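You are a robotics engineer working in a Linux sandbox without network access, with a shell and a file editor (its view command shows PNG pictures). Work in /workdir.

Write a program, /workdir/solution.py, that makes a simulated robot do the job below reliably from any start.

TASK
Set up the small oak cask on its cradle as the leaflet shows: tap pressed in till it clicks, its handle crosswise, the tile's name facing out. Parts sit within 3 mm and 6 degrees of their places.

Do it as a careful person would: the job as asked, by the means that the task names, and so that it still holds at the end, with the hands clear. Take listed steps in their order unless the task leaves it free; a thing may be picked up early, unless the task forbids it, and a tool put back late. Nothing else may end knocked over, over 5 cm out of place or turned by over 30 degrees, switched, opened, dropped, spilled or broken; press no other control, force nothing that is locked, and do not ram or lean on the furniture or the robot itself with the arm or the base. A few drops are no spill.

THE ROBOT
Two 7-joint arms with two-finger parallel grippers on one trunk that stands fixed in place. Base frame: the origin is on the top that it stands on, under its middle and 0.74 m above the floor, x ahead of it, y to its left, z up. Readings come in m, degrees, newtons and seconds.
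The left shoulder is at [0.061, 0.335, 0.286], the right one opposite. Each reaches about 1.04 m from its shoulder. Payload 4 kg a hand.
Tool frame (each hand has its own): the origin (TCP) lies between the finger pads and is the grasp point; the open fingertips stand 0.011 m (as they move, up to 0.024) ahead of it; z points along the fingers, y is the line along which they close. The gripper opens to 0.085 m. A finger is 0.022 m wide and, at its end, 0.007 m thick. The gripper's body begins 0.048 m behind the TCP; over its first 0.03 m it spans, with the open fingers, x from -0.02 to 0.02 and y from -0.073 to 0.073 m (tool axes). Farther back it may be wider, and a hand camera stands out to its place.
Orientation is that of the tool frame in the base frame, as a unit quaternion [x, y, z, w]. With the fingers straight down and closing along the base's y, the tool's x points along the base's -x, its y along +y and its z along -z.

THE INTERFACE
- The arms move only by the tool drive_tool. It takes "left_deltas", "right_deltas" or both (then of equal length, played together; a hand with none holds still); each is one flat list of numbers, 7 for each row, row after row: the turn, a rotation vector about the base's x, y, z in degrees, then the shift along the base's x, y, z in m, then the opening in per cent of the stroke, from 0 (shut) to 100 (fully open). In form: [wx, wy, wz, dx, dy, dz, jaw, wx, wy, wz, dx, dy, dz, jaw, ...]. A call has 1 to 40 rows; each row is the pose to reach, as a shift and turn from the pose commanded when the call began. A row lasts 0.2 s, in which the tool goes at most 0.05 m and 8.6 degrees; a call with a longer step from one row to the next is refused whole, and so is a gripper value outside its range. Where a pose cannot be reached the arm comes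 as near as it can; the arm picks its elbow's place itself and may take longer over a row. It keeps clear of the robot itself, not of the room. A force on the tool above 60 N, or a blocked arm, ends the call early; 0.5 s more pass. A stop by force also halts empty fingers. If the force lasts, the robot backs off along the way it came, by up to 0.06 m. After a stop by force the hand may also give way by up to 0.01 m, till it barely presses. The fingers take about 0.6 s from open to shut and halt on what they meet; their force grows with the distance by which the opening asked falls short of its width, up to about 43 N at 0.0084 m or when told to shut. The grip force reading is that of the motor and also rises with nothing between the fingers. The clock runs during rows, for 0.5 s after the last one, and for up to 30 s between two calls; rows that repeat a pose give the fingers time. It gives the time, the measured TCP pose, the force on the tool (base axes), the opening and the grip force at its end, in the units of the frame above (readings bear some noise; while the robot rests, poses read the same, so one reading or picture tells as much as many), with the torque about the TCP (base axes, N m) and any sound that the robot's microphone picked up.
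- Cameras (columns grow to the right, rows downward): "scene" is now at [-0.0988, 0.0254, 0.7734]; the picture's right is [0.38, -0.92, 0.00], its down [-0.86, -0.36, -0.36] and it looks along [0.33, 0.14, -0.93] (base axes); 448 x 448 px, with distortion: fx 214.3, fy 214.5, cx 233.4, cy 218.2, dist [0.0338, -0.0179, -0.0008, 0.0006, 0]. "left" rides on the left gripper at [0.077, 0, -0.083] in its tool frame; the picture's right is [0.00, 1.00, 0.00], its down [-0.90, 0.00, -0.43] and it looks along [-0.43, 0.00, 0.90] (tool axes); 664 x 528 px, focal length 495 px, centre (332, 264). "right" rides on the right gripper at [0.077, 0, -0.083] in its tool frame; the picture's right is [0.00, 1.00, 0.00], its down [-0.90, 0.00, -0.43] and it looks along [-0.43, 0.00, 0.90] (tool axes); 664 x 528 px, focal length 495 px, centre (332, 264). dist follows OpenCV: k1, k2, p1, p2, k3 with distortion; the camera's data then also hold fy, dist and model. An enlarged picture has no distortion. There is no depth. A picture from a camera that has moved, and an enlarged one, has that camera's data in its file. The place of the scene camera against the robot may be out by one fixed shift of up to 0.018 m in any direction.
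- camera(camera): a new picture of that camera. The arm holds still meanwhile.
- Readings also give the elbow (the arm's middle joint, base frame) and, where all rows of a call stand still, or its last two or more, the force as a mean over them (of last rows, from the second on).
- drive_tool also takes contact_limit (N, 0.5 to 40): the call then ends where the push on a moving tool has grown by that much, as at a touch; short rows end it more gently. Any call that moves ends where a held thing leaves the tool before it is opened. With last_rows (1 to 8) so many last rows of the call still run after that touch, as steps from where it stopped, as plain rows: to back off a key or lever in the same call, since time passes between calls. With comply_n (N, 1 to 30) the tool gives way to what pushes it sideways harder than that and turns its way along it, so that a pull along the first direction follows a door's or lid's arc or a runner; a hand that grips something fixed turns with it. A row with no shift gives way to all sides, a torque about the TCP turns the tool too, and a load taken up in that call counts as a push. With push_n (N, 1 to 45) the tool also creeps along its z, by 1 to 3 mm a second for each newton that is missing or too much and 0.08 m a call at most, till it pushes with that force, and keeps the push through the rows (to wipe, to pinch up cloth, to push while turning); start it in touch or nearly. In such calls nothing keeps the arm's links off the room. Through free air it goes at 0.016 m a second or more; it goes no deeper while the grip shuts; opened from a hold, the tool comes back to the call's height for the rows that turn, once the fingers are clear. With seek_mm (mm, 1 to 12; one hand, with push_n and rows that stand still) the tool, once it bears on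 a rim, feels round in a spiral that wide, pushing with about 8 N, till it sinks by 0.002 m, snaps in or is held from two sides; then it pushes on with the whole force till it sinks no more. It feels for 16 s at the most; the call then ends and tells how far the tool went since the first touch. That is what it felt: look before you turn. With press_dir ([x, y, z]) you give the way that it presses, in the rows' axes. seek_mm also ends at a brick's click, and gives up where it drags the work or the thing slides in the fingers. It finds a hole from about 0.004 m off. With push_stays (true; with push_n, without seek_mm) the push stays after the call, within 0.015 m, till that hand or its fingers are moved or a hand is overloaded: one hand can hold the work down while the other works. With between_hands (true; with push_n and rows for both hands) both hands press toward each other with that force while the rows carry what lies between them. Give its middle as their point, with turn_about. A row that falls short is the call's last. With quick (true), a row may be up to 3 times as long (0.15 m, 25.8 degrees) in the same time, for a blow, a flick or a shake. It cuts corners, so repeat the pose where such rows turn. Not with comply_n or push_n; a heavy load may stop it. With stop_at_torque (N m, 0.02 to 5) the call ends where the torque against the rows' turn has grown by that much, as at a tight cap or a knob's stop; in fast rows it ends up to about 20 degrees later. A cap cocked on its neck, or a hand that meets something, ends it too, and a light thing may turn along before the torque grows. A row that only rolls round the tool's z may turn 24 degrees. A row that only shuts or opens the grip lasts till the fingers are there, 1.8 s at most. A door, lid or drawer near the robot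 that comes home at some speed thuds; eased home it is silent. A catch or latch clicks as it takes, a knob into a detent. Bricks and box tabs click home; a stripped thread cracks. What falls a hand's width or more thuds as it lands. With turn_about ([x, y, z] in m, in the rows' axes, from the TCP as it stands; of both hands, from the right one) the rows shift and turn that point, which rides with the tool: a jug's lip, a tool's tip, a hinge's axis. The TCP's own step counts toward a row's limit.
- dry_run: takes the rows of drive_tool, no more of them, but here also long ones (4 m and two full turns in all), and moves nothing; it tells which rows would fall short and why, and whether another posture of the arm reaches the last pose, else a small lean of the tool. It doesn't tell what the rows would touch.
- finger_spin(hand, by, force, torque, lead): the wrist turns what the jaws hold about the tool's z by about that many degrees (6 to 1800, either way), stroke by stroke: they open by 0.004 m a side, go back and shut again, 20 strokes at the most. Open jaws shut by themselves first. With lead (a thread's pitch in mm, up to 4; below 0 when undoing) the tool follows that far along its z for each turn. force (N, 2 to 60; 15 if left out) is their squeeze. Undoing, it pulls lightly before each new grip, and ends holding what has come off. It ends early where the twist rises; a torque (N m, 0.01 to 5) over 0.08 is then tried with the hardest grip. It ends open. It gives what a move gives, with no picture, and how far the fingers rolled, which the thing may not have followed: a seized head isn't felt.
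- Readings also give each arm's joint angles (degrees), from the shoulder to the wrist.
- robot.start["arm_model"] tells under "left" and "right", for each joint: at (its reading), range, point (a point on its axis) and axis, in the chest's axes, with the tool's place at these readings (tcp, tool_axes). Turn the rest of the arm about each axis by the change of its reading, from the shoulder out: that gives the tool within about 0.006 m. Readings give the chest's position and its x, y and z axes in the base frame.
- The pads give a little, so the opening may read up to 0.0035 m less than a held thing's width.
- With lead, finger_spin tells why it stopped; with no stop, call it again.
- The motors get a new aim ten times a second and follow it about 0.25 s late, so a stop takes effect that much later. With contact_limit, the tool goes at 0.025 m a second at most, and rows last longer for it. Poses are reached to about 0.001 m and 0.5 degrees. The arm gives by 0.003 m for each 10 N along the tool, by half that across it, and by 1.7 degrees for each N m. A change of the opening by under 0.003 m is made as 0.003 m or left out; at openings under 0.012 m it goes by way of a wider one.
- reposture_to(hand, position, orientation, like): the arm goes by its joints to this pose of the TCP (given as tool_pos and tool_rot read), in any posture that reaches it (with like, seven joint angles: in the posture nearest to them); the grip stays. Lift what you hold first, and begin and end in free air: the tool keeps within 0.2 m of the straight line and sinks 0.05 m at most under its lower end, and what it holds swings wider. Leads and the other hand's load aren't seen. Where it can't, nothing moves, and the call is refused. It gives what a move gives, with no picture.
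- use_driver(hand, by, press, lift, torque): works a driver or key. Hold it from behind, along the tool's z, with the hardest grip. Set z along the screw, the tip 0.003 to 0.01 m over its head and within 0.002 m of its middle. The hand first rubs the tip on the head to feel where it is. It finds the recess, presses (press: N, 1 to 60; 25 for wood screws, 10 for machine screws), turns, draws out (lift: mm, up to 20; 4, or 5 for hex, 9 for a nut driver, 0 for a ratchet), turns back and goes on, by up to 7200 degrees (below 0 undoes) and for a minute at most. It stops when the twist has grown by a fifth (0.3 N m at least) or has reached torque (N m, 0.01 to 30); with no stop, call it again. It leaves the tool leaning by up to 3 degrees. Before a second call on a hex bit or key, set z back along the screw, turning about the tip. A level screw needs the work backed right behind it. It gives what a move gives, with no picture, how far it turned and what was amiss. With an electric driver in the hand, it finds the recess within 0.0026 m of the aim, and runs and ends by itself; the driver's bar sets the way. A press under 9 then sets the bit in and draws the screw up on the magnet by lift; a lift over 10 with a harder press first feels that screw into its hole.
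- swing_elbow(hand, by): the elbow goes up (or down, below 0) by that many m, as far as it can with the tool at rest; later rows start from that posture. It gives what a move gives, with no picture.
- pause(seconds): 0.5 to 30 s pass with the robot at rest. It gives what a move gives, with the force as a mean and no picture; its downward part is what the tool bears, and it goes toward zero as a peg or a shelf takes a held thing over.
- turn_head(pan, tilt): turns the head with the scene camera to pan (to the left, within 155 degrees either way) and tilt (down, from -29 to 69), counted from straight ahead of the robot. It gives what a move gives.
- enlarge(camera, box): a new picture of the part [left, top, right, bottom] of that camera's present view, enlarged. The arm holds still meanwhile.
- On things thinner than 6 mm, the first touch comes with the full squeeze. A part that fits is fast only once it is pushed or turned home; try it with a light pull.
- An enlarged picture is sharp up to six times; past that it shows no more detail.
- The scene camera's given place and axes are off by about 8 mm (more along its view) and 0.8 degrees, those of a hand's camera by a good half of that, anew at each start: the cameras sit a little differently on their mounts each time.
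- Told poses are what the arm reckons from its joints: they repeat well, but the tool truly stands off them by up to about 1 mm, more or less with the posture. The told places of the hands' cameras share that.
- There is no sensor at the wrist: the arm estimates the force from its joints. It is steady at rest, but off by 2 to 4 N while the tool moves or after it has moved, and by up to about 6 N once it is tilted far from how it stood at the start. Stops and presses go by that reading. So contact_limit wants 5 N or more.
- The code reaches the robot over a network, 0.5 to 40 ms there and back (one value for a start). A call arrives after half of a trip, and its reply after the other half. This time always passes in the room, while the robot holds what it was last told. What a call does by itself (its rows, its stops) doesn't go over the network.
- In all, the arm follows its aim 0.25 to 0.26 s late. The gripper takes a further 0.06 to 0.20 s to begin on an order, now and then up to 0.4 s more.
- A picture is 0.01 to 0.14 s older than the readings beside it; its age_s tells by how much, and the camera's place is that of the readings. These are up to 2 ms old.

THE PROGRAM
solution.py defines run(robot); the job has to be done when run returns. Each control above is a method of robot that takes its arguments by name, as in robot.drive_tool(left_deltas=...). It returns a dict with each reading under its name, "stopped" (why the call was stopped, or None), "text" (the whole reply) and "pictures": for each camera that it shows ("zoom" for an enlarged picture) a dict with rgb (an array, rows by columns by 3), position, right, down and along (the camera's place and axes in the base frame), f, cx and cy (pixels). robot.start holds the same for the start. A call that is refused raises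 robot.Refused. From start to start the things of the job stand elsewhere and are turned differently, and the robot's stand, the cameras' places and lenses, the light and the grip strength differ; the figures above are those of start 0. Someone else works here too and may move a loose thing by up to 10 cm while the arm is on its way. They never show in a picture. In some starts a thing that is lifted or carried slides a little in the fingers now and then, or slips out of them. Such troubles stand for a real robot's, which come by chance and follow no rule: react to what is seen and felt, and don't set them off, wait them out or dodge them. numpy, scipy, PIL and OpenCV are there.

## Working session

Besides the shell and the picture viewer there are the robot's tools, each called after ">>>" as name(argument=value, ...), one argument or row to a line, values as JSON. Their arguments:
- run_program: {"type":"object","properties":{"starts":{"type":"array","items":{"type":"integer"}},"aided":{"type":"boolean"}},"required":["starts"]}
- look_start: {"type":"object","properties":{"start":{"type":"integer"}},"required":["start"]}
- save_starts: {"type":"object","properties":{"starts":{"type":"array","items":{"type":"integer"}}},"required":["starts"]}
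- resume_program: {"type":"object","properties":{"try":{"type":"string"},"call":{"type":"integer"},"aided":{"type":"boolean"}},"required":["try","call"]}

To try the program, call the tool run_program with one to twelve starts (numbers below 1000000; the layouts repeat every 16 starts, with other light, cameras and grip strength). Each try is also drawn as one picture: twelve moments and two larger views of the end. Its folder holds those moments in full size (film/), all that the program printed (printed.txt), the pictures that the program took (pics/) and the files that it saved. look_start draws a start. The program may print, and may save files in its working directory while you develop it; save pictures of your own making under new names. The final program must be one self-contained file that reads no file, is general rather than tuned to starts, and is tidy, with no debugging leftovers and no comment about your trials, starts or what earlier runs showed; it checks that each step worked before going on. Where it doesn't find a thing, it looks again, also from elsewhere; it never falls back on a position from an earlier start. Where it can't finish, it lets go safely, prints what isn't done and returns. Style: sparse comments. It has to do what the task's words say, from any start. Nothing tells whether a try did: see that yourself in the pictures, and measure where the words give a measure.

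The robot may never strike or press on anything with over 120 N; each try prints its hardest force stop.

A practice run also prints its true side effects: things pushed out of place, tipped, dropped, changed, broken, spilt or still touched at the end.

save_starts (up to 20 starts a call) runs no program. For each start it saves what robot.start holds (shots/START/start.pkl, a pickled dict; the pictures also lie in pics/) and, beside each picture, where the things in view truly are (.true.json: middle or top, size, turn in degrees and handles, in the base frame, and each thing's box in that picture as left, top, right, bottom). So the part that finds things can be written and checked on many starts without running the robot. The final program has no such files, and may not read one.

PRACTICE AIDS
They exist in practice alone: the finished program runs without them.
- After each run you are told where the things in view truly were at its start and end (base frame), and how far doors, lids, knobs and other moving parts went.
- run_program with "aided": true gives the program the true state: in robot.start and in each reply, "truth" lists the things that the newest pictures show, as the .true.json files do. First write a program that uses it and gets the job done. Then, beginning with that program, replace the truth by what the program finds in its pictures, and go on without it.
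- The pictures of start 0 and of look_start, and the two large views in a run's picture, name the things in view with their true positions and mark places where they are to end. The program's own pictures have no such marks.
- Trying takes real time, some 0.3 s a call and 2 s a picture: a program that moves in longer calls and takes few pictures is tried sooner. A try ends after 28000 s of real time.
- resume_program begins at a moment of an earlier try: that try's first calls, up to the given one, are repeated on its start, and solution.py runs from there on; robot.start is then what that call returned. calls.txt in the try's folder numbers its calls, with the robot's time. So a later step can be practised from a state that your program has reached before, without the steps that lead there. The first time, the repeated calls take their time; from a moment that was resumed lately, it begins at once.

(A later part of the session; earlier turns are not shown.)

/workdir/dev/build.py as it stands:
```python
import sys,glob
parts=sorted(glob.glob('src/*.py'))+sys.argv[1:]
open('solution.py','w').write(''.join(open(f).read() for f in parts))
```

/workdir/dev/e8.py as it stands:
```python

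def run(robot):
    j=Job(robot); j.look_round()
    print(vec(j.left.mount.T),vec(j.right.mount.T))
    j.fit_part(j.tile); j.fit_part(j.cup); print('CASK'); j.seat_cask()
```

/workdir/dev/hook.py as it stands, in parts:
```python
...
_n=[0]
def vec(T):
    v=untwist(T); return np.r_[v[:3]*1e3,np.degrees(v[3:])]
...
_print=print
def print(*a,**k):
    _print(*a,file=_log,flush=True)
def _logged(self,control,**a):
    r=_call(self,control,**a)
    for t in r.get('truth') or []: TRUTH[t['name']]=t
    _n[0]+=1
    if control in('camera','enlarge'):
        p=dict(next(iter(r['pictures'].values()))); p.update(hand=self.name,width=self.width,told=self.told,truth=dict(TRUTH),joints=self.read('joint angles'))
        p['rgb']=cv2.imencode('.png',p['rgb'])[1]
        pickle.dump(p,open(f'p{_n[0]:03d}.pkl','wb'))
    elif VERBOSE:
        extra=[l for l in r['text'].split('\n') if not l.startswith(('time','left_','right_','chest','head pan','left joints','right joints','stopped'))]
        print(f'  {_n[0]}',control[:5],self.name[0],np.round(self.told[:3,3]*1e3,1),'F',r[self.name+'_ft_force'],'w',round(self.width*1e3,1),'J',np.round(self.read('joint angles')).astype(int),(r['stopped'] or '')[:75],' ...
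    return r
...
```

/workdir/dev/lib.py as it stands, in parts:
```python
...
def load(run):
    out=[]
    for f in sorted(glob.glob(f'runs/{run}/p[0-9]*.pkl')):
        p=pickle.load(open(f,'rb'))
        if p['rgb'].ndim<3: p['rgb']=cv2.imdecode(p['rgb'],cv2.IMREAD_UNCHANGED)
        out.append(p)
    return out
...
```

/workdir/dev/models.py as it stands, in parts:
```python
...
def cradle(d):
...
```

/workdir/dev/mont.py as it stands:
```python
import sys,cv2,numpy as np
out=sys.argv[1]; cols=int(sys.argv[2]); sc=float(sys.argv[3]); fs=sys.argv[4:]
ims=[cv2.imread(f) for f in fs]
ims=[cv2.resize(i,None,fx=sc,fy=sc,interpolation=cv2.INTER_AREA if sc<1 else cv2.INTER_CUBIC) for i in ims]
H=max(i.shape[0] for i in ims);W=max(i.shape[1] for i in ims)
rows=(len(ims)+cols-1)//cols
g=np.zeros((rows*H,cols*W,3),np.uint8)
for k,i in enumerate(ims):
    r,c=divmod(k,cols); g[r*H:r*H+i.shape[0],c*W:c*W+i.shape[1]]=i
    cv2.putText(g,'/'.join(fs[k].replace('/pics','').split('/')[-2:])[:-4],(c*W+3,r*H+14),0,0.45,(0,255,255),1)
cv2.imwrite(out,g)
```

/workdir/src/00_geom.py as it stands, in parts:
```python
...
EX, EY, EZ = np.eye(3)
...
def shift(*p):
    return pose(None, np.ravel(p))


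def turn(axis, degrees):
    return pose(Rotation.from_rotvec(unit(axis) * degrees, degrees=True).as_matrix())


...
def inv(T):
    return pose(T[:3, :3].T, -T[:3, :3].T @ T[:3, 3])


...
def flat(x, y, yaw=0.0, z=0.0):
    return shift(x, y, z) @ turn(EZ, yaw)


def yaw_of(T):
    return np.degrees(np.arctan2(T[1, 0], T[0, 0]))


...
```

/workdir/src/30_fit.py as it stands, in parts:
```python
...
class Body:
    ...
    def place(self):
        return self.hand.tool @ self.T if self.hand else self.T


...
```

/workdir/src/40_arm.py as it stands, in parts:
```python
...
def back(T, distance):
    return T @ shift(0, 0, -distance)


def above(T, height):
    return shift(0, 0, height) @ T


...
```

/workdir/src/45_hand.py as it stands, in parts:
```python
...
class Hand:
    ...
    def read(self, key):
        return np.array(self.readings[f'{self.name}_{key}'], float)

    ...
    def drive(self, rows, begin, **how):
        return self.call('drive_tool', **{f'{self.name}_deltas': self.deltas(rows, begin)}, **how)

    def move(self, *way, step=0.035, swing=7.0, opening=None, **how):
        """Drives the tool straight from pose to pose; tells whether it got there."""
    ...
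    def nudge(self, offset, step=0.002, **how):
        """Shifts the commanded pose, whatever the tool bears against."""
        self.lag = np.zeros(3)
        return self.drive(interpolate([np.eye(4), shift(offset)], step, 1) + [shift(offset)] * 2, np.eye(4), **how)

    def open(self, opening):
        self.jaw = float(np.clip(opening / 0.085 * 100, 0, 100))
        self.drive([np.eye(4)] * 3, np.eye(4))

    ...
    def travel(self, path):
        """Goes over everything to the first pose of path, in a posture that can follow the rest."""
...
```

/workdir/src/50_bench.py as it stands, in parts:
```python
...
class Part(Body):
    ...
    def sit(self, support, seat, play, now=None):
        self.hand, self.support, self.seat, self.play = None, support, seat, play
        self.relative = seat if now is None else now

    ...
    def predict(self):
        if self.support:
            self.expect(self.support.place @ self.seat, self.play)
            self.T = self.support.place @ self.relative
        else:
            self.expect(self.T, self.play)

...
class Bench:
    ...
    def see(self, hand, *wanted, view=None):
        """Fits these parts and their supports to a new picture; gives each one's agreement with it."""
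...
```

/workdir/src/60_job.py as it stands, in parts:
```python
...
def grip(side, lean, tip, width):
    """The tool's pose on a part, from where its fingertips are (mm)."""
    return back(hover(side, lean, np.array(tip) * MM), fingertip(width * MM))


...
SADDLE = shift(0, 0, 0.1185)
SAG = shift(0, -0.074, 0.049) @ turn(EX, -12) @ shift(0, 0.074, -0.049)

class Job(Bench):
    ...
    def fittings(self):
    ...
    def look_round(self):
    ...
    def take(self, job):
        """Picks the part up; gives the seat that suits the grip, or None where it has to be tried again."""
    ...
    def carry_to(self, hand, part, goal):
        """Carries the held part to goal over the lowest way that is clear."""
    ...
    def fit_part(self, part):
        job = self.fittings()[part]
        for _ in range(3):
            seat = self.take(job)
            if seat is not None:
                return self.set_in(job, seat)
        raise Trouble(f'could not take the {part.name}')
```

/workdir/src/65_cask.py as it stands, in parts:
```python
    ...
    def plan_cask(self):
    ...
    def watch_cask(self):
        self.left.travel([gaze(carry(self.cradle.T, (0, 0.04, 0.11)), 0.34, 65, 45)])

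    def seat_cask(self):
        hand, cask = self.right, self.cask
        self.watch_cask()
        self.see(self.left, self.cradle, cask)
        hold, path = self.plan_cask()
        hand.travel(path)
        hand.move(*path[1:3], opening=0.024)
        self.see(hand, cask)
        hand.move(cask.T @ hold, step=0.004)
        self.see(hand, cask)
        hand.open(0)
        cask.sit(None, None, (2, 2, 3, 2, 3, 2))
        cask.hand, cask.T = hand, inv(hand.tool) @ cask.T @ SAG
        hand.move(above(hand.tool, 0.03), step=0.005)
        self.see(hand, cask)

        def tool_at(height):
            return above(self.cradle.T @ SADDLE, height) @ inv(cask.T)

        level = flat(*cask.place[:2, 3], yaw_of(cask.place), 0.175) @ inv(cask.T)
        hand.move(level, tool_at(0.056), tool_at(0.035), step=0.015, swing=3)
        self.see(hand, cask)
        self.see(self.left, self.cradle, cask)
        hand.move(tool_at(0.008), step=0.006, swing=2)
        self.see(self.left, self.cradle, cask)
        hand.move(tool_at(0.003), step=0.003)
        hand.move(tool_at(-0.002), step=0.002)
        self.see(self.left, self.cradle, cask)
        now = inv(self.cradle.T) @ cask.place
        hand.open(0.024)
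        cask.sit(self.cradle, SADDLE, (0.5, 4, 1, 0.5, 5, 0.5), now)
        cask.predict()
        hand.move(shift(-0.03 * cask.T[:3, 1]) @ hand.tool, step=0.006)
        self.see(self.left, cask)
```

View /workdir/dev/m.png

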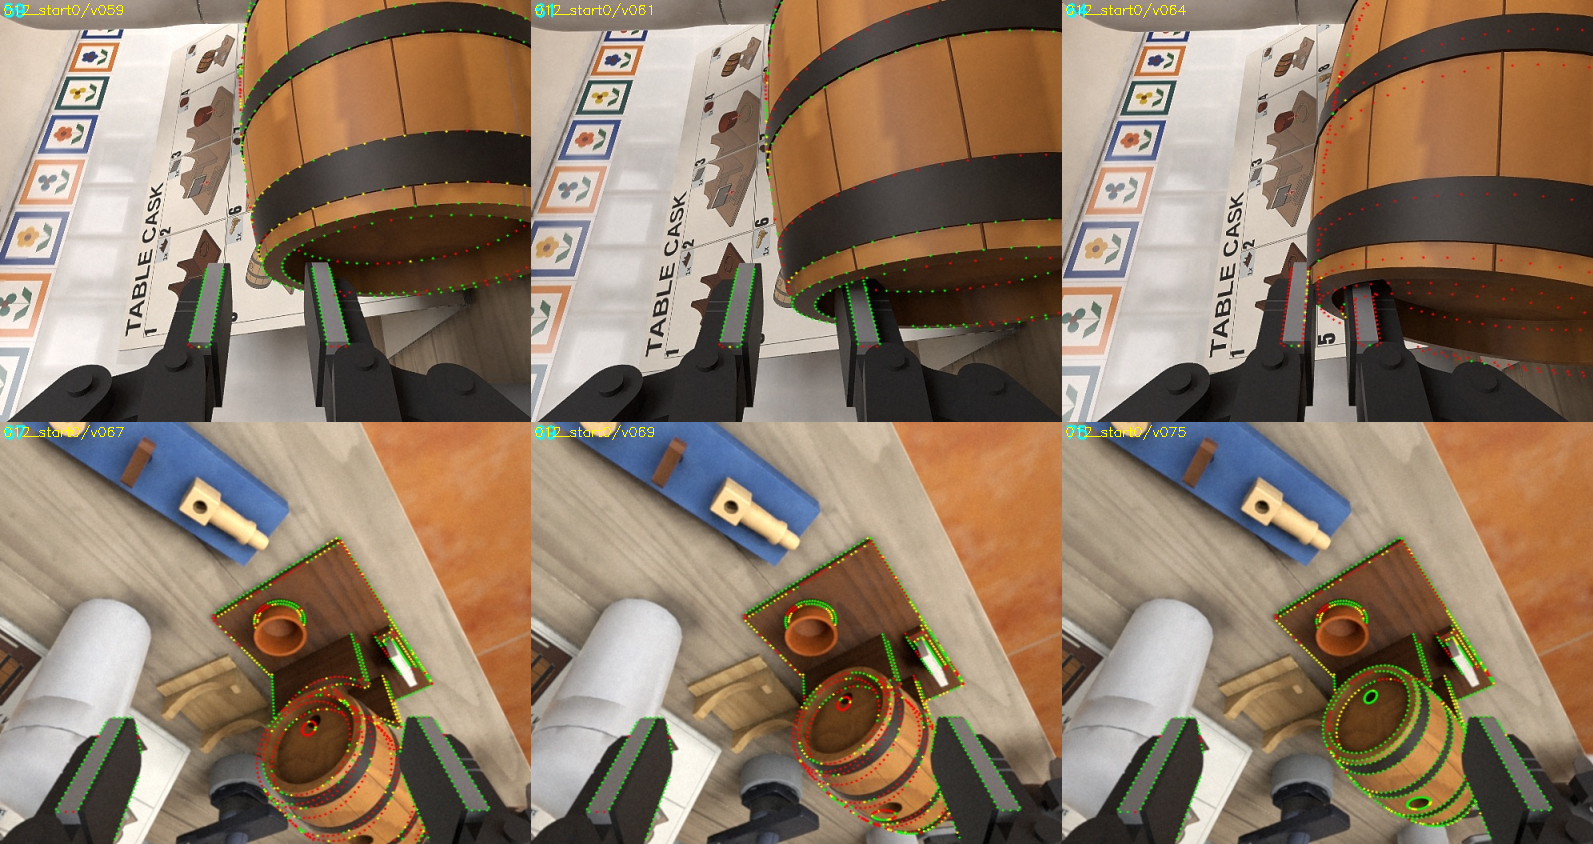

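```bash
cd /workdir && python3 - <<'E'
import re
s=open('src/65_cask.py').read()
a=s.index('    def seat_cask')
s=s[:a]+'''    def seat_cask(self):
        hand, cask = self.right, self.cask
        hold, path = self.plan_cask()
        hand.travel(path)
        self.watch_cask()
        hand.move(*path[1:3], opening=0.024)
        self.see(hand, cask)
        hand.move(cask.T @ hold, step=0.004)
        self.see(hand, cask)
        hand.open(0)
        cask.sit(None, None, (2, 3, 3, 2, 3, 2))
        cask.hand, cask.T = hand, inv(hand.tool) @ cask.T @ SAG
        hand.move(above(hand.tool, 0.03), step=0.005)

        def tool_at(height):
            return above(self.cradle.T @ SADDLE, height) @ inv(cask.T)

        level = flat(*cask.place[:2, 3], yaw_of(cask.place), 0.175) @ inv(cask.T)
        hand.move(level, tool_at(0.056), tool_at(0.035), step=0.015, swing=3)
        self.see(self.left, self.cradle, cask)
        hand.move(tool_at(0.008), step=0.006, swing=2)
        self.see(self.left, self.cradle, cask)
        hand.move(tool_at(0.003), step=0.003)
        hand.move(tool_at(-0.003), step=0.002)
        self.see(self.left, self.cradle, cask)
        now = inv(self.cradle.T) @ cask.place
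        hand.open(0.024)
        cask.sit(self.cradle, SADDLE, (0.5, 4, 1, 0.5, 5, 0.5), now)
        cask.predict()
        hand.move(shift(-0.03 * cask.T[:3, 1]) @ hand.tool, step=0.006)
        self.see(self.left, cask)

    def hold_down(self):
        hand = self.right
        hand.open(0.03)
        on = self.cask.T @ grip(-90, 15, (0, -12, 59.5), 30)
        hand.travel([back(on, 0.06), on])
        self.see(hand, self.cask)
        on = self.cask.T @ grip(-90, 15, (0, -12, 59.5), 30)
        hand.move(above(on, 0.01), step=0.012)
        hand.move(above(on, -0.008), step=0.002, contact_limit=7)
        hand.drive([np.eye(4)] * 10, np.eye(4), push_n=40, push_stays=True, press_dir=[0, 0, -1])
'''
open('src/65_cask.py','w').write(s)
s=open('src/60_job.py').read()
s=s.replace("SAG = shift(0, -0.074, 0.049) @ turn(EX, -12)","SAG = shift(0, -0.071, 0.0505) @ turn(EX, -11.5)")
open('src/60_job.py','w').write(s)
s=open('dev/hook.py').read()
s+='''

def checkpoint(j,tag):
    st=dict(n=_n[0],readings={k:v for k,v in j.left.readings.items() if k not in('pictures',)},
      parts={p.name:dict(T=p.T,prior=p.prior,sigma=p.sigma,hand=p.hand and p.hand.name,support=p.support and p.support.name,seat=p.seat,play=p.play,relative=p.relative) for p in j.parts},
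      hands={h.name:dict(mount=h.mount.T,bias=h.bias,lag=h.lag,jaw=h.jaw) for h in (j.left,j.right)})
    pickle.dump(st,open(f'c_{tag}.pkl','wb')); print('CHECKPOINT',tag,_n[0]); _print('checkpoint',tag,_n[0])
def restore(robot,path):
    st=pickle.load(open(path,'rb'))
    class R:
        def __getattr__(s,k): return getattr(robot,k)
    r=R(); r.start={**st['readings'],**robot.start}
    j=Job(r); _n[0]=st['n']; by={p.name:p for p in j.parts}
    for p in j.parts:
        d=st['parts'][p.name]
        for k in('T','prior','sigma','seat','play','relative'): setattr(p,k,d[k])
        p.hand=d['hand'] and getattr(j,d['hand']); p.support=d['support'] and by[d['support']]
    for h in (j.left,j.right):
        d=st['hands'][h.name]; h.mount.T=d['mount']; h.bias=d['bias']; h.lag=d['lag']; h.jaw=d['jaw']
    return j
'''
s=s.replace("'F',r[self.name+'_ft_force'],","'F',r['left_ft_force'],r['right_ft_force'],")
open('dev/hook.py','w').write(s)
open('dev/e9.py','w').write('''
def run(robot):
    j=Job(robot); j.look_round()
    print(vec(j.left.mount.T),vec(j.right.mount.T))
    j.fit_part(j.tile); j.fit_part(j.cup); checkpoint(j,'cup'); j.seat_cask(); checkpoint(j,'cask')
    job=j.fittings()[j.tap]; j.take(job); checkpoint(j,'taken')
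    j.hold_down(); checkpoint(j,'held')
''')
E
python3 dev/build.py dev/hook.py dev/e9.py
```

```text
(no output)
```

>>> run_program(
  starts=[1],
)

```text
start 1: the program ran to its end; ended at 183 s after 88 calls; force stops 0; side effects: wc cask is still touched; wc tap is still touched; picture: runs/013_start1/film.png
truly, at the start (base frame, m): cask cradle middle [0.356, 0.202, 0.042], turned 90.0 degrees; name tile middle [0.147, -0.108, 0.034], turned 58.0 degrees; drip cup middle [0.377, -0.094, 0.015], turned 62.0 degrees; small oak cask middle [0.159, 0.125, 0.074], turned -167.0 degrees; tap handle middle [0.324, 0.578, 0.032], turned 110.0 degrees; cask bung middle [0.305, 0.629, 0.031], turned 110.0 degrees; vent peg middle [0.187, -0.045, 0.033], turned 58.0 degrees; wooden tap middle [0.352, 0.5, 0.028], turned -160.0 degrees; tap holder middle [0.33, 0.559, 0.012], turned 110.0 degrees; cask chock middle [0.159, 0.125, 0.02], turned 103.0 degrees; tile holder middle [0.163, -0.083, 0.012], turned 58.0 degrees
truly, at the end (base frame, m): cask cradle middle [0.356, 0.203, 0.042], turned 90.0 degrees; name tile middle [0.424, 0.17, 0.034], turned 90.0 degrees; drip cup middle [0.336, 0.287, 0.027], turned 62.0 degrees; small oak cask middle [0.335, 0.171, 0.118], turned -180.0 degrees; tap handle middle [0.323, 0.577, 0.032], turned 110.0 degrees; cask bung middle [0.304, 0.629, 0.031], turned 110.0 degrees; vent peg middle [0.187, -0.045, 0.033], turned 58.0 degrees; wooden tap middle [0.352, 0.5, 0.053], turned -160.0 degrees; tap holder middle [0.33, 0.559, 0.012], turned 110.0 degrees; cask chock middle [0.16, 0.123, 0.02], turned 102.0 degrees; tile holder middle [0.163, -0.083, 0.012], turned 58.0 degrees
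checkpoint cup 53
checkpoint cask 72
checkpoint taken 80
checkpoint held 88
```

```bash
cd /workdir && cat runs/013_start1/log.txt | sed -n '/CHECKPOINT cup/,$p' | grep -v slew | cut -c1-330; python3 dev/mont.py dev/m.png 3 0.8 runs/013_start1/v0{65,72,74,77,85}.jpg
```

```text
CHECKPOINT cup 53
  54 drive r [294.4 193.8 289.3] F [0.7, -2.8, -1.1] [0.3, -0.5, -0.1] w 69.2 J [64 38 -3 55  2 86 24]  
  55 repos r [339.6  78.5 292.2] F [0.7, -2.8, -1.1] [-2.6, 1.5, -1.6] w 69.2 J [  14   42   -4  126   83  -86 -102]  
  56 repos l [395.1 336.5 297.7] F [-0.1, 0.3, -0.9] [-3.3, 1.7, -1.5] w 85.1 J [-16  13  -1  96 -15  83 -47]  
  57 drive r [193.3  14.2 122.6] F [0.0, 0.3, -0.8] [-2.7, 1.4, 0.1] w 23.9 J [ 11  74  -2 133  99 -83 -64]  
58 see r slack [ 0.05  0.01  0.01 -0.    0.   -0.  ]
      cask 0.80 moved [ 0.35  0.06  0.   -0.    0.   -0.15] 
  59 drive r [183.1  36.7 123. ] F [0.0, 0.3, -0.9] [-2.4, 1.2, 0.1] w 23.9 J [ 14  74  -5 134  95 -82 -62]  
60 see r slack [ 0.06 -0.   -0.01  0.    0.01  0.01]
      cask 0.78 moved [-0.11  0.14  0.    0.    0.   -0.  ] 
  61 drive r [183.1  36.6 122.7] F [0.1, 0.3, -0.8] [-3.0, 1.8, 0.3] w 9.9 J [ 14  74  -5 134  95 -82 -62]  
  62 drive r [182.9  36.5 152.3] F [0.0, 0.3, -0.8] [-2.4, 0.5, -5.7] w 9.9 J [ 14  70  -5 136  94 -82 -65]  
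  63 drive r [339.2  76.2 196.8] F [0.1, 0.5, -0.9] [-2.6, 1.3, -5.0] w 9.9 J [  9  68 -11 119  88 -91 -80]  
64 see l slack [-0.01  0.1  -0.27 -0.01 -0.03 -0.03]
      cradle 0.82 moved [-1.02 -0.6  -0.   -0.   -0.01 -0.05] 
      cask 0.92 moved [-0.03 -2.36 -1.6  -1.08 -1.15 -0.11] inhand [10.58 61.97 79.76]
  65 drive r [338.9  76.7 170. ] F [0.0, 0.3, -0.8] [-3.4, 1.1, -3.5] w 9.9 J [  9  73 -11 116  88 -92 -78]  
66 see l slack [ 0.    0.06 -0.08 -0.02 -0.02 -0.02]
      cradle 0.84 moved [ 0.02 -0.19 -0.   -0.   -0.    0.01] 
      cask 0.92 moved [-0.09 -0.23 -0.17 -0.1  -0.14  0.  ] inhand [10.44 62.09 79.52]
  67 drive r [339.5  77.1 164.4] F [0.2, 0.4, -0.9] [-2.8, 2.0, -5.9] w 9.9 J [  9  74 -11 116  88 -92 -78]  
  68 drive r [339.4  76.7 159.8] F [0.2, 0.4, -0.9] [-3.4, -1.0, 1.9] w 9.9 J [  9  76 -11 115  89 -93 -78]  
69 see l slack [ 0.01  0.07 -0.08 -0.02 -0.02 -0.02]
      cradle 0.85 moved [ 0.02 -0.04 -0.   -0.   -0.    0.01] 
      cask 0.93 moved [-0.11 -0.15  0.03 -0.21  0.02 -0.02] inhand [10.31 62.04 79.4 ]
  70 drive r [339.2  76.1 159.7] F [0.1, 0.3, -0.9] [-3.4, 1.5, 0.6] w 23.9 J [  9  76 -11 115  89 -93 -78]  
  71 drive r [339.5  46.8 158.9] F [0.2, 0.4, -0.8] [-3.6, 2.4, 0.0] w 23.9 J [  6  75  -9 117  93 -94 -77]  
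72 see l slack [-0.05  0.25 -0.19 -0.05 -0.05 -0.02]
      cradle 0.86 moved [-0.45 -0.01 -0.   -0.   -0.01 -0.05] 
      cask 0.94 moved [-0.56  1.04  0.14 -0.41  0.06  0.16] seat [-0.06  1.04 -0.55 -0.04  0.07  0.21]
CHECKPOINT cask 72
plan tap 27.9 side 110.0 90.0 lean 20.0 roll 0.0
  73 repos l [334.6 547.4 289.4] F [2.7, -2.1, -0.3] [-3.5, 2.2, -0.2] w 85.1 J [-51  13   2  97 -16  80 -54]  
  74 drive l [335.7 545.8  98.8] F [-0.2, -0.2, 0.3] [-3.5, 2.3, 0.0] w 85.1 J [-52  30  -1 115 -20  46 -43]  
75 see l slack [ 0.12  0.55 -0.88 -0.05  0.01 -0.  ]
      tap holder 1.00 moved [-0.02  0.49 -0.01 -0.   -0.   -0.03] 
      tap 0.86 moved [ 0.59 -0.78 -0.06 -0.24 -0.27  0.37] seat [ 0.56 -0.27 -0.05 -0.24 -0.28  0.4 ]
  76 drive l [335.9 541.7  84. ] F [-0.8, 0.9, 0.2] [-3.4, 2.1, 0.0] w 45.2 J [-53  32  -2 116 -22  44 -42]  
  77 drive l [340.1 531.4  49.9] F [-0.1, -0.2, -0.9] [-3.4, 2.6, 0.1] w 45.2 J [-52  36  -2 118 -23  38 -41]  
78 see l slack [-0.01  0.54 -0.56 -0.01 -0.   -0.  ]
      tap holder 1.00 moved [-0.26  0.47 -0.01 -0.    0.    0.04] 
      tap 0.84 moved [-0.06 -0.16  0.33 -0.1   0.27 -0.33] seat [ 0.24  0.01  0.28 -0.34 -0.01  0.03]
  79 drive l [339.8 531.   50.4] F [-0.9, 0.0, 0.2] [-3.4, 2.1, 0.0] w 23.9 J [-52  36  -2 118 -23  38 -41]  
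  80 drive l [339.8 531.5  74.6] F [2.4, 0.0, -1.9] [-3.5, 2.3, -0.1] w 23.9 J [-51  32  -2 117 -22  42 -43]  
CHECKPOINT taken 80
  81 drive r [339.5  47.  158.9] F [2.4, 0.0, -1.9] [-3.4, 2.2, 0.0] w 30.0 J [  6  75  -9 117  93 -94 -77]  
  82 drive r [339.8  47.1 289.8] F [2.4, 0.0, -2.0] [-3.5, 1.9, -0.5] w 30.0 J [  5  55 -12 125  89 -93 -89]  
  83 repos r [334.5 136.8 289.7] F [2.3, 0.0, -2.0] [0.3, -0.5, 0.4] w 30.0 J [  54   24    0   81  -10   63 -141]  
  84 drive r [334.2 136.3 256.2] F [2.3, 0.0, -1.9] [-0.6, -0.4, -0.4] w 30.0 J [  54   25    0   85  -10   58 -140]  
85 see r slack [ 0.03  0.2  -0.25 -0.03  0.01  0.01]
      cradle 1.00 moved [ 0.96 -0.36  0.   -0.   -0.    0.25] 
      cask 0.91 moved [ 0.84 -0.41 -0.34 -0.03  0.19  0.11] seat [-0.18  0.99 -0.89 -0.07  0.26  0.07]
  86 drive r [335.6 151.7 208.3] F [2.3, 0.0, -2.0] [-0.3, -0.2, 0.2] w 30.0 J [  55   30    0   88  -11   51 -139]  
  87 drive r [335.5 152.2 202.4] F [2.3, 0.0, -1.9] [0.1, -1.0, 1.3] w 30.0 J [  55   30   -1   88  -11   50 -139] stopped in row 8 (right hand): the force on the tool changed by as much as  
  88 drive r [335.9 153.8 202.2] F [2.4, 0.0, -1.9] [-4.8, -8.3, 38.9] w 32.7 J [  55   30   -1   89  -12   49 -138]  
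CHECKPOINT held 88[ WARN:0@0.008] global loadsave.cpp:275 findDecoder imread_('runs/013_start1/v065.jpg'): can't open/read file: check file path/integrity
[ WARN:0@0.011] global loadsave.cpp:275 findDecoder imread_('runs/013_start1/v074.jpg'): can't open/read file: check file path/integrity
[ WARN:0@0.011] global loadsave.cpp:275 findDecoder imread_('runs/013_start1/v077.jpg'): can't open/read file: check file path/integrity
Traceback (most recent call last):
  File "/workdir/dev/mont.py", line 4, in <module>
    ims=[cv2.resize(i,None,fx=sc,fy=sc,interpolation=cv2.INTER_AREA if sc<1 else cv2.INTER_CUBIC) for i in ims]
         ~~~~~~~~~~^^^^^^^^^^^^^^^^^^^^^^^^^^^^^^^^^^^^^^^^^^^^^^^^^^^^^^^^^^^^^^^^^^^^^^^^^^^^^^
cv2.error: OpenCV(4.12.0) /io/opencv/modules/imgproc/src/resize.cpp:4208: error: (-215:Assertion failed) !ssize.empty() in function 'resize'
```

View /workdir/runs/013_start1/film.png

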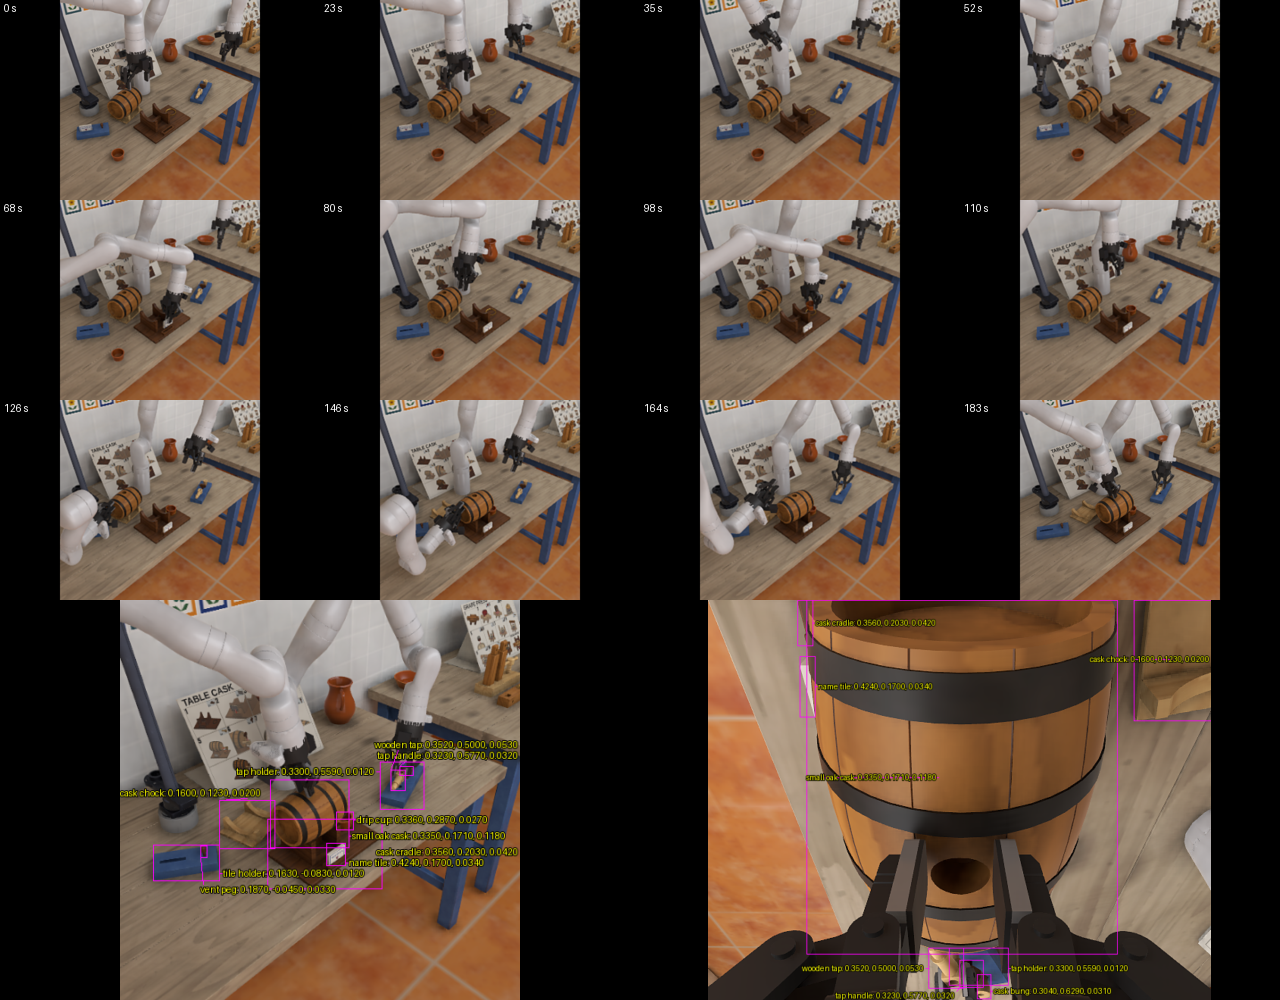

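```bash
cd /workdir && cat > dev/e10.py <<'E'

def run(robot):
    j=restore(robot,'/workdir/runs/013_start1/c_held.pkl')
    job=j.fittings()[j.tap]; part,hand=j.tap,j.left; seat=job.seat
    def at(d): return j.cask.place@seat@shift(-d,0,0)
    j.carry_to(hand,part,at(0.018+0.025))
    j.see(hand,j.cask,part)
    hand.move(at(0.018+0.006)@inv(part.T),step=0.008)
    j.see(hand,j.cask,part)
    hand.move(at(0.018+0.002)@inv(part.T),step=0.003)
    checkpoint(j,'before')
    ahead=at(0)[:3,0]
    for k in range(14):
        r=hand.nudge(0.002*ahead)
        print('   left',vec(inv(at(0))@part.place), r.get('left_mean force'), r.get('left_torque'),[k for k in r if 'sound' in k])
        if abs(r['left_ft_force'][1])>45: break
    j.see(hand,j.cask,part)
    print(r['text'])
    checkpoint(j,'pressed')
E
python3 dev/build.py dev/hook.py dev/e10.py
```

```text
(no output)
```

>>> resume_program(
  try="013_start1",
  call=88,
)

```text
start 1: the program ran to its end; ended at 216 s after 20 calls; force stops 0; side effects: wc cask is still touched; wc tap is still touched; picture: runs/014_start1/film.png
truly, at the start (base frame, m): cask cradle middle [0.356, 0.202, 0.042], turned 90.0 degrees; name tile middle [0.147, -0.108, 0.034], turned 58.0 degrees; drip cup middle [0.377, -0.094, 0.015], turned 62.0 degrees; small oak cask middle [0.159, 0.125, 0.074], turned -167.0 degrees; tap handle middle [0.324, 0.578, 0.032], turned 110.0 degrees; cask bung middle [0.305, 0.629, 0.031], turned 110.0 degrees; vent peg middle [0.187, -0.045, 0.033], turned 58.0 degrees; wooden tap middle [0.352, 0.5, 0.028], turned -160.0 degrees; tap holder middle [0.33, 0.559, 0.012], turned 110.0 degrees; cask chock middle [0.159, 0.125, 0.02], turned 103.0 degrees; tile holder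 middle [0.163, -0.083, 0.012], turned 58.0 degrees
truly, at the end (base frame, m): cask cradle middle [0.358, 0.204, 0.042], turned 90.0 degrees; name tile middle [0.425, 0.171, 0.034], turned 90.0 degrees; drip cup middle [0.337, 0.288, 0.027], turned 62.0 degrees; small oak cask middle [0.337, 0.172, 0.118], turned -180.0 degrees; tap handle middle [0.323, 0.577, 0.032], turned 110.0 degrees; cask bung middle [0.304, 0.629, 0.031], turned 110.0 degrees; vent peg middle [0.187, -0.045, 0.033], turned 58.0 degrees; wooden tap middle [0.337, 0.262, 0.084], turned -180.0 degrees; cask chock middle [0.16, 0.123, 0.02], turned 102.0 degrees; tap holder middle [0.33, 0.559, 0.012], turned 110.0 degrees; tile holder middle [0.163, -0.083, 0.012], turned 58.0 degrees; cask leaflet middle [-0.098, 0.347, 0.133], turned 89.0 degrees
checkpoint before 93
checkpoint pressed 108
```

```bash
cd /workdir && cat runs/014_start1/log.txt | cut -c1-330; python3 dev/mont.py dev/m.png 3 0.8 runs/014_start1/v*.jpg
```

```text
  89 drive l [334.5 335.9 104. ] F [-0.1, -0.4, -0.1] [-4.9, -7.3, 38.3] w 23.9 J [-33  23 -13 131 -23  36 -51]  
90 see l slack [ 0.06  0.47 -0.37 -0.08  0.03  0.01]
      cradle 0.68 moved [-0.65 -0.03 -0.   -0.01  0.   -0.04] 
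      cask 0.80 moved [-0.43  1.4   1.08  0.13 -0.04 -0.04] seat [0.04 2.4  0.2  0.07 0.21 0.07]
      tap 0.72 moved [ 0.34 -0.08 -0.03 -0.66 -0.37  0.16] inhand [-2.13 -0.05 15.18]
  91 drive l [334.6 319.  105.3] F [-0.4, -0.8, -1.2] [-4.8, -7.2, 38.3] w 23.9 J [-31  22 -14 133 -25  34 -52]  
92 see l slack [-0.01  0.47 -0.41 -0.09  0.03  0.03]
      cradle 0.72 moved [ 0.39  0.56 -0.   -0.    0.01  0.04] 
      cask 0.77 moved [ 0.45 -1.39 -0.18 -0.07  0.34 -0.04] seat [ 0.09  0.44  0.02 -0.    0.54 -0.  ]
      tap 0.75 moved [ 0.09  0.11  0.16 -0.14 -0.01  0.11] inhand [-2.2  -0.08 15.25]
  93 drive l [334.7 314.3 105.4] F [-0.1, -0.8, 0.6] [-4.6, -6.9, 38.1] w 23.9 J [-30  22 -15 133 -25  34 -52]  
CHECKPOINT before 93
  94 drive l [334.8 312.8 105.8] F [-0.6, 1.1, -0.3] [-4.6, -6.9, 38.1] w 23.9 J [-30  22 -15 133 -25  34 -52]  
   left [-19.09  -0.08   0.44   0.08  -0.2    0.05] [-0.68, 1.13, -0.3] [-0.02, -0.05, -0.07] []
  95 drive l [334.7 309.7 105.1] F [0.2, 0.3, -1.3] [-4.4, -6.5, 38.3] w 23.9 J [-29  22 -15 133 -25  34 -53]  
   left [-15.99  -0.19  -0.26   0.08  -0.2    0.05] [0.31, 0.18, -1.08] [0.01, 0.0, -0.07] []
  96 drive l [334.9 308.  105.2] F [1.1, 0.5, -2.6] [-4.5, -6.5, 37.9] w 23.9 J [-29  22 -15 133 -26  34 -53]  
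   left [-14.29   0.01  -0.16   0.08  -0.2    0.05] [1.03, 0.43, -2.62] [-0.11, 0.13, -0.03] []
  97 drive l [335.  306.9 105.4] F [0.4, 0.3, -2.2] [-4.4, -6.3, 37.8] w 23.9 J [-29  22 -15 133 -26  34 -53]  
   left [-13.19   0.1    0.04   0.08  -0.2    0.05] [0.39, 0.23, -2.23] [-0.13, 0.1, -0.06] []
  98 drive l [335.2 304.3 105.6] F [-1.2, 1.3, -2.4] [-4.4, -6.0, 38.0] w 23.9 J [-28  22 -15 133 -26  33 -54]  
   left [-10.59   0.29   0.24   0.08  -0.2    0.05] [-1.32, 1.3, -2.31] [-0.21, -0.23, 0.05] []
  99 drive l [334.9 302.3 105.4] F [-0.8, -0.2, -2.3] [-4.2, -5.9, 37.8] w 23.9 J [-28  22 -15 133 -26  33 -54]  
   left [-8.59 -0.01  0.04  0.08 -0.2   0.05] [-0.73, -0.2, -2.52] [0.03, -0.19, 0.04] []
  100 drive l [334.9 300.4 105.5] F [-0.7, -0.5, -2.0] [-4.2, -5.7, 37.8] w 23.9 J [-28  22 -15 133 -26  33 -54]  
   left [-6.69 -0.02  0.14  0.08 -0.2   0.05] [-0.36, -0.52, -2.03] [0.08, -0.15, -0.03] []
  101 drive l [334.9 298.4 105.7] F [-1.4, -1.5, -1.8] [-4.0, -5.5, 37.9] w 23.9 J [-28  22 -15 133 -26  33 -54]  
   left [-4.7  -0.04  0.33 -0.   -0.12  0.03] [-1.24, -1.32, -1.52] [0.26, -0.2, -0.01] []
  102 drive l [335.1 296.9 105.7] F [-1.0, 3.6, -2.3] [-4.1, -5.5, 37.7] w 23.9 J [-27  21 -15 134 -26  33 -55]  
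   left [-3.22  0.17  0.32  0.08 -0.04  0.05] [-1.0, 3.49, -2.18] [-0.01, 0.0, -0.02] []
  103 drive l [335.6 296.8 105.5] F [-0.8, 8.6, 0.2] [-4.0, -5.5, 37.7] w 23.9 J [-27  22 -15 133 -26  33 -55]  
   left [-3.14  0.62  0.12 -0.18  0.06  0.09] [-1.26, 7.98, -0.44] [-0.11, -0.04, -0.16] []
  104 drive l [335.5 296.7 105.9] F [-0.8, 12.4, -1.6] [-3.9, -5.3, 37.6] w 23.9 J [-26  21 -15 133 -26  33 -56]  
   left [-3.12  0.57  0.47 -0.03  0.39  0.2 ] [-0.88, 12.44, -1.53] [0.03, -0.03, -0.16] []
  105 drive l [335.8 296.5 105.8] F [-1.2, 14.8, 0.0] [-5.4, -7.9, 41.4] w 23.9 J [-26  21 -15 133 -26  33 -56]  
   left [-2.92  0.87  0.37 -0.03  0.39  0.2 ] [-1.5, 15.21, -0.01] [0.02, 0.03, -0.17] []
  106 drive l [335.9 296.3 106.2] F [-1.9, 18.1, -1.7] [-5.1, -7.9, 41.3] w 23.9 J [-26  21 -15 133 -25  33 -56]  
   left [-2.79  0.96  0.73 -0.03  0.71  0.2 ] [-2.01, 18.08, -1.73] [0.2, 0.07, -0.27] []
  107 drive l [335.9 296.  106.1] F [-2.4, 22.8, -0.1] [-5.2, -8.1, 41.2] w 23.9 J [-26  21 -15 134 -26  32 -56]  
   left [-2.48  0.98  0.64  0.05  0.63  0.21] [-2.5, 22.93, -0.09] [0.15, 0.07, -0.31] []
108 see l slack [-0.04  0.5  -0.46 -0.11  0.05  0.06]
      cradle 0.66 moved [ 1.16  0.63 -0.    0.    0.01  0.14] 
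      cask 0.00 moved [ 1.19  0.63  0.01 -0.    0.01  0.14] seat [ 0.09  0.44  0.02 -0.    0.54 -0.  ]
      tap 0.72 moved [-0.21  0.06  0.02  0.45  0.01  0.01] inhand [-2.13 -0.11 15.19]
time: 216.0
left_tool_pos: [0.3359, 0.296, 0.1061]
left_tool_rot: [0.695, 0.7, -0.116, 0.118]
left_ft_force: [-2.4, 22.8, -0.1]
left_mean force: [-2.5, 22.93, -0.09]
left_torque: [0.15, 0.07, -0.31]
left_grip_width: 0.0239
left_finger_force: 56.7
left_joint angles: [-25.7, 21.1, -14.8, 133.5, -25.6, 32.4, -56.3]
left_elbow: [0.192, 0.4, 0.679]
right_tool_pos: [0.3365, 0.1546, 0.2026]
right_tool_rot: [0.702, -0.698, -0.097, -0.1]
right_ft_force: [-5.2, -8.1, 41.2]
right_mean force: [-5.23, -7.99, 41.34]
right_still pressing with: 40
right_torque: [-0.39, 0.46, 0.03]
right_grip_width: 0.0315
right_finger_force: 13.8
right_joint angles: [54.9, 29.9, -0.5, 88.9, -11.6, 48.5, -138.2]
right_elbow: [0.1853, -0.1618, 0.6508]
left joints allow a turn about the tool's z of: [360.0, -140.0]
chest position: [-0.0001, -0.0, 0.286]
chest axes: [[1.0, 0.0, 0.0005], [0.0, 1.0, 0.0002], [-0.0005, -0.0002, 1.0]]
CHECKPOINT pressed 108
```

View /workdir/dev/m.png

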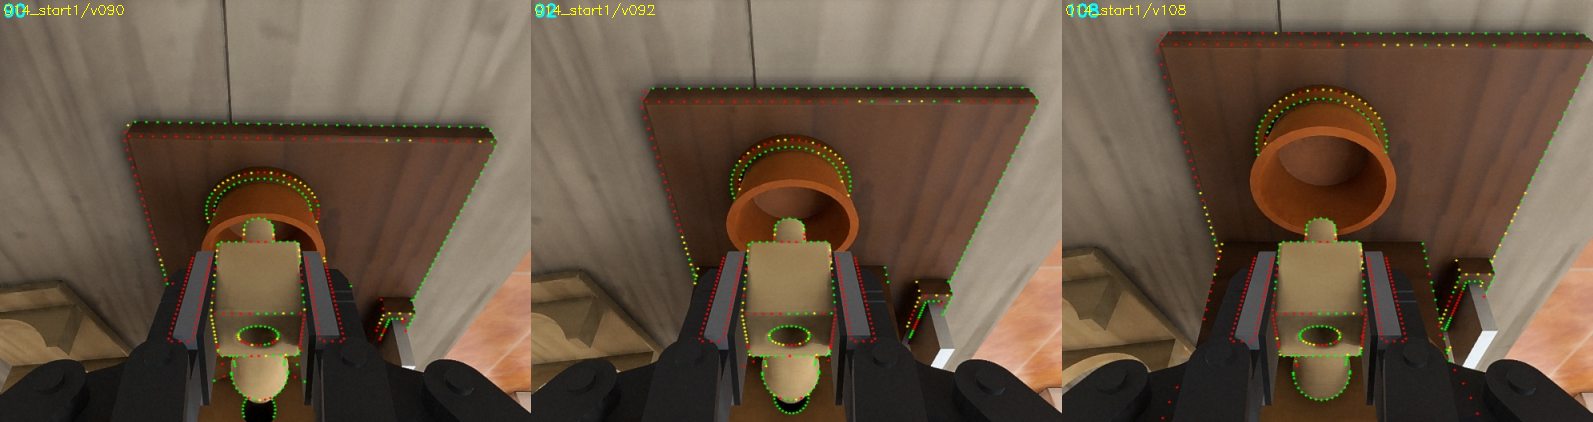

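```bash
cd /workdir && cat > dev/e10.py <<'E'

def run(robot):
    j=restore(robot,'/workdir/runs/014_start1/c_pressed.pkl')
    job=j.fittings()[j.tap]; part,hand=j.tap,j.left; seat=job.seat
    def at(d): return j.cask.place@seat@shift(-d,0,0)
    ahead=at(0)[:3,0]
    for F in (26,30,34,38,42):
        r=hand.drive([np.eye(4)]*6,np.eye(4),push_n=F,press_dir=ahead.tolist())
        print('   left',vec(inv(at(0))@part.place), r.get('left_mean force'), r.get('left_torque'),[k for k in r if 'sound' in k])
        print(r['text'])
        if 'click' in r['text']: break
    j.see(hand,j.cask,part)
    checkpoint(j,'clicked')
E
python3 dev/build.py dev/hook.py dev/e10.py
```

```text
(no output)
```

>>> resume_program(
  try="014_start1",
  call=108,
)

```text
start 1: the program ran to its end; ended at 225 s after 6 calls; force stops 0; side effects: wc cask is still touched; wc tap is still touched; picture: runs/015_start1/film.png
truly, at the start (base frame, m): cask cradle middle [0.356, 0.202, 0.042], turned 90.0 degrees; name tile middle [0.147, -0.108, 0.034], turned 58.0 degrees; drip cup middle [0.377, -0.094, 0.015], turned 62.0 degrees; small oak cask middle [0.159, 0.125, 0.074], turned -167.0 degrees; tap handle middle [0.324, 0.578, 0.032], turned 110.0 degrees; cask bung middle [0.305, 0.629, 0.031], turned 110.0 degrees; vent peg middle [0.187, -0.045, 0.033], turned 58.0 degrees; wooden tap middle [0.352, 0.5, 0.028], turned -160.0 degrees; tap holder middle [0.33, 0.559, 0.012], turned 110.0 degrees; cask chock middle [0.159, 0.125, 0.02], turned 103.0 degrees; tile holder middle [0.163, -0.083, 0.012], turned 58.0 degrees
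truly, at the end (base frame, m): cask cradle middle [0.361, 0.196, 0.042], turned 90.0 degrees; name tile middle [0.428, 0.163, 0.034], turned 90.0 degrees; drip cup middle [0.34, 0.279, 0.027], turned 62.0 degrees; small oak cask middle [0.34, 0.163, 0.118], turned -180.0 degrees; tap handle middle [0.323, 0.577, 0.032], turned 110.0 degrees; cask bung middle [0.304, 0.629, 0.031], turned 110.0 degrees; vent peg middle [0.187, -0.045, 0.033], turned 58.0 degrees; wooden tap middle [0.339, 0.252, 0.084], turned -180.0 degrees; cask chock middle [0.16, 0.123, 0.02], turned 102.0 degrees; tap holder middle [0.33, 0.559, 0.012], turned 110.0 degrees; tile holder middle [0.163, -0.083, 0.012], turned 58.0 degrees; cask leaflet middle [-0.098, 0.347, 0.133], turned 89.0 degrees
checkpoint clicked 114
```

```bash
cd /workdir && cat runs/015_start1/log.txt | grep -v '^\(left_\|right_\|chest\|time\)' | cut -c1-400
```

```text
  109 drive l [336.2 295.9 106.3] F [-3.3, 26.5, -0.2] [-5.2, -8.4, 41.5] w 23.9 J [-26  21 -15 134 -26  32 -57]  
   left [-1.99  0.45  0.84  0.51  0.8   0.08] [-3.43, 25.56, -0.06] [0.18, 0.07, -0.34] []
left joints allow a turn about the tool's z of: [360.0, -140.0]
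  110 drive l [336.3 295.2 106.4] F [-3.7, 29.8, -0.5] [-4.9, -9.0, 41.5] w 23.9 J [-25  21 -15 134 -25  32 -57]  
   left [-1.33  0.6   0.92  0.65  0.95  0.27] [-3.81, 29.27, -0.16] [0.25, 0.08, -0.36] []
left joints allow a turn about the tool's z of: [360.0, -140.0]
  111 drive l [337.1 292.7 106.6] F [-4.7, 32.3, -0.6] [-3.9, -11.7, 41.5] w 23.9 J [-24  21 -14 134 -25  32 -58]  
   left [1.12 1.36 1.09 0.58 1.21 0.18] [-4.75, 31.97, -0.27] [0.35, -0.01, -0.32] []
left joints allow a turn about the tool's z of: [360.0, -140.0]
  112 drive l [338.  289.  105.8] F [-4.6, 36.7, -3.9] [-3.6, -16.8, 41.6] w 23.9 J [-24  21 -15 134 -26  32 -58]  heard: snap
   left [4.8  2.28 0.29 0.63 1.29 0.35] [-4.55, 34.98, -1.92] [0.45, -0.03, -0.35] []
left joints allow a turn about the tool's z of: [360.0, -140.0]
heard: snap
  113 drive l [338.5 285.5 106. ] F [-3.3, 40.4, -4.6] [-4.1, -20.0, 42.2] w 23.9 J [-22  21 -14 134 -26  31 -60]  
   left [8.23 2.77 0.46 0.62 1.62 0.43] [-3.35, 38.81, -4.35] [0.32, -0.08, -0.35] []
left joints allow a turn about the tool's z of: [360.0, -140.0]
114 see l slack [-0.31 -0.02  0.01  0.   -0.03  0.02]
      cradle 0.16 moved [0. 0. 0. 0. 0. 0.] 
      cask 0.41 moved [ 0.1  -0.22  0.11  0.05  3.12 -0.38] seat [ 0.19  0.23  0.13  0.05  3.66 -0.38]
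      tap 0.65 moved [-0.2  -0.72 -1.52  0.35 -1.    0.16] inhand [-1.89 -0.31 15.42]
CHECKPOINT clicked 114
```

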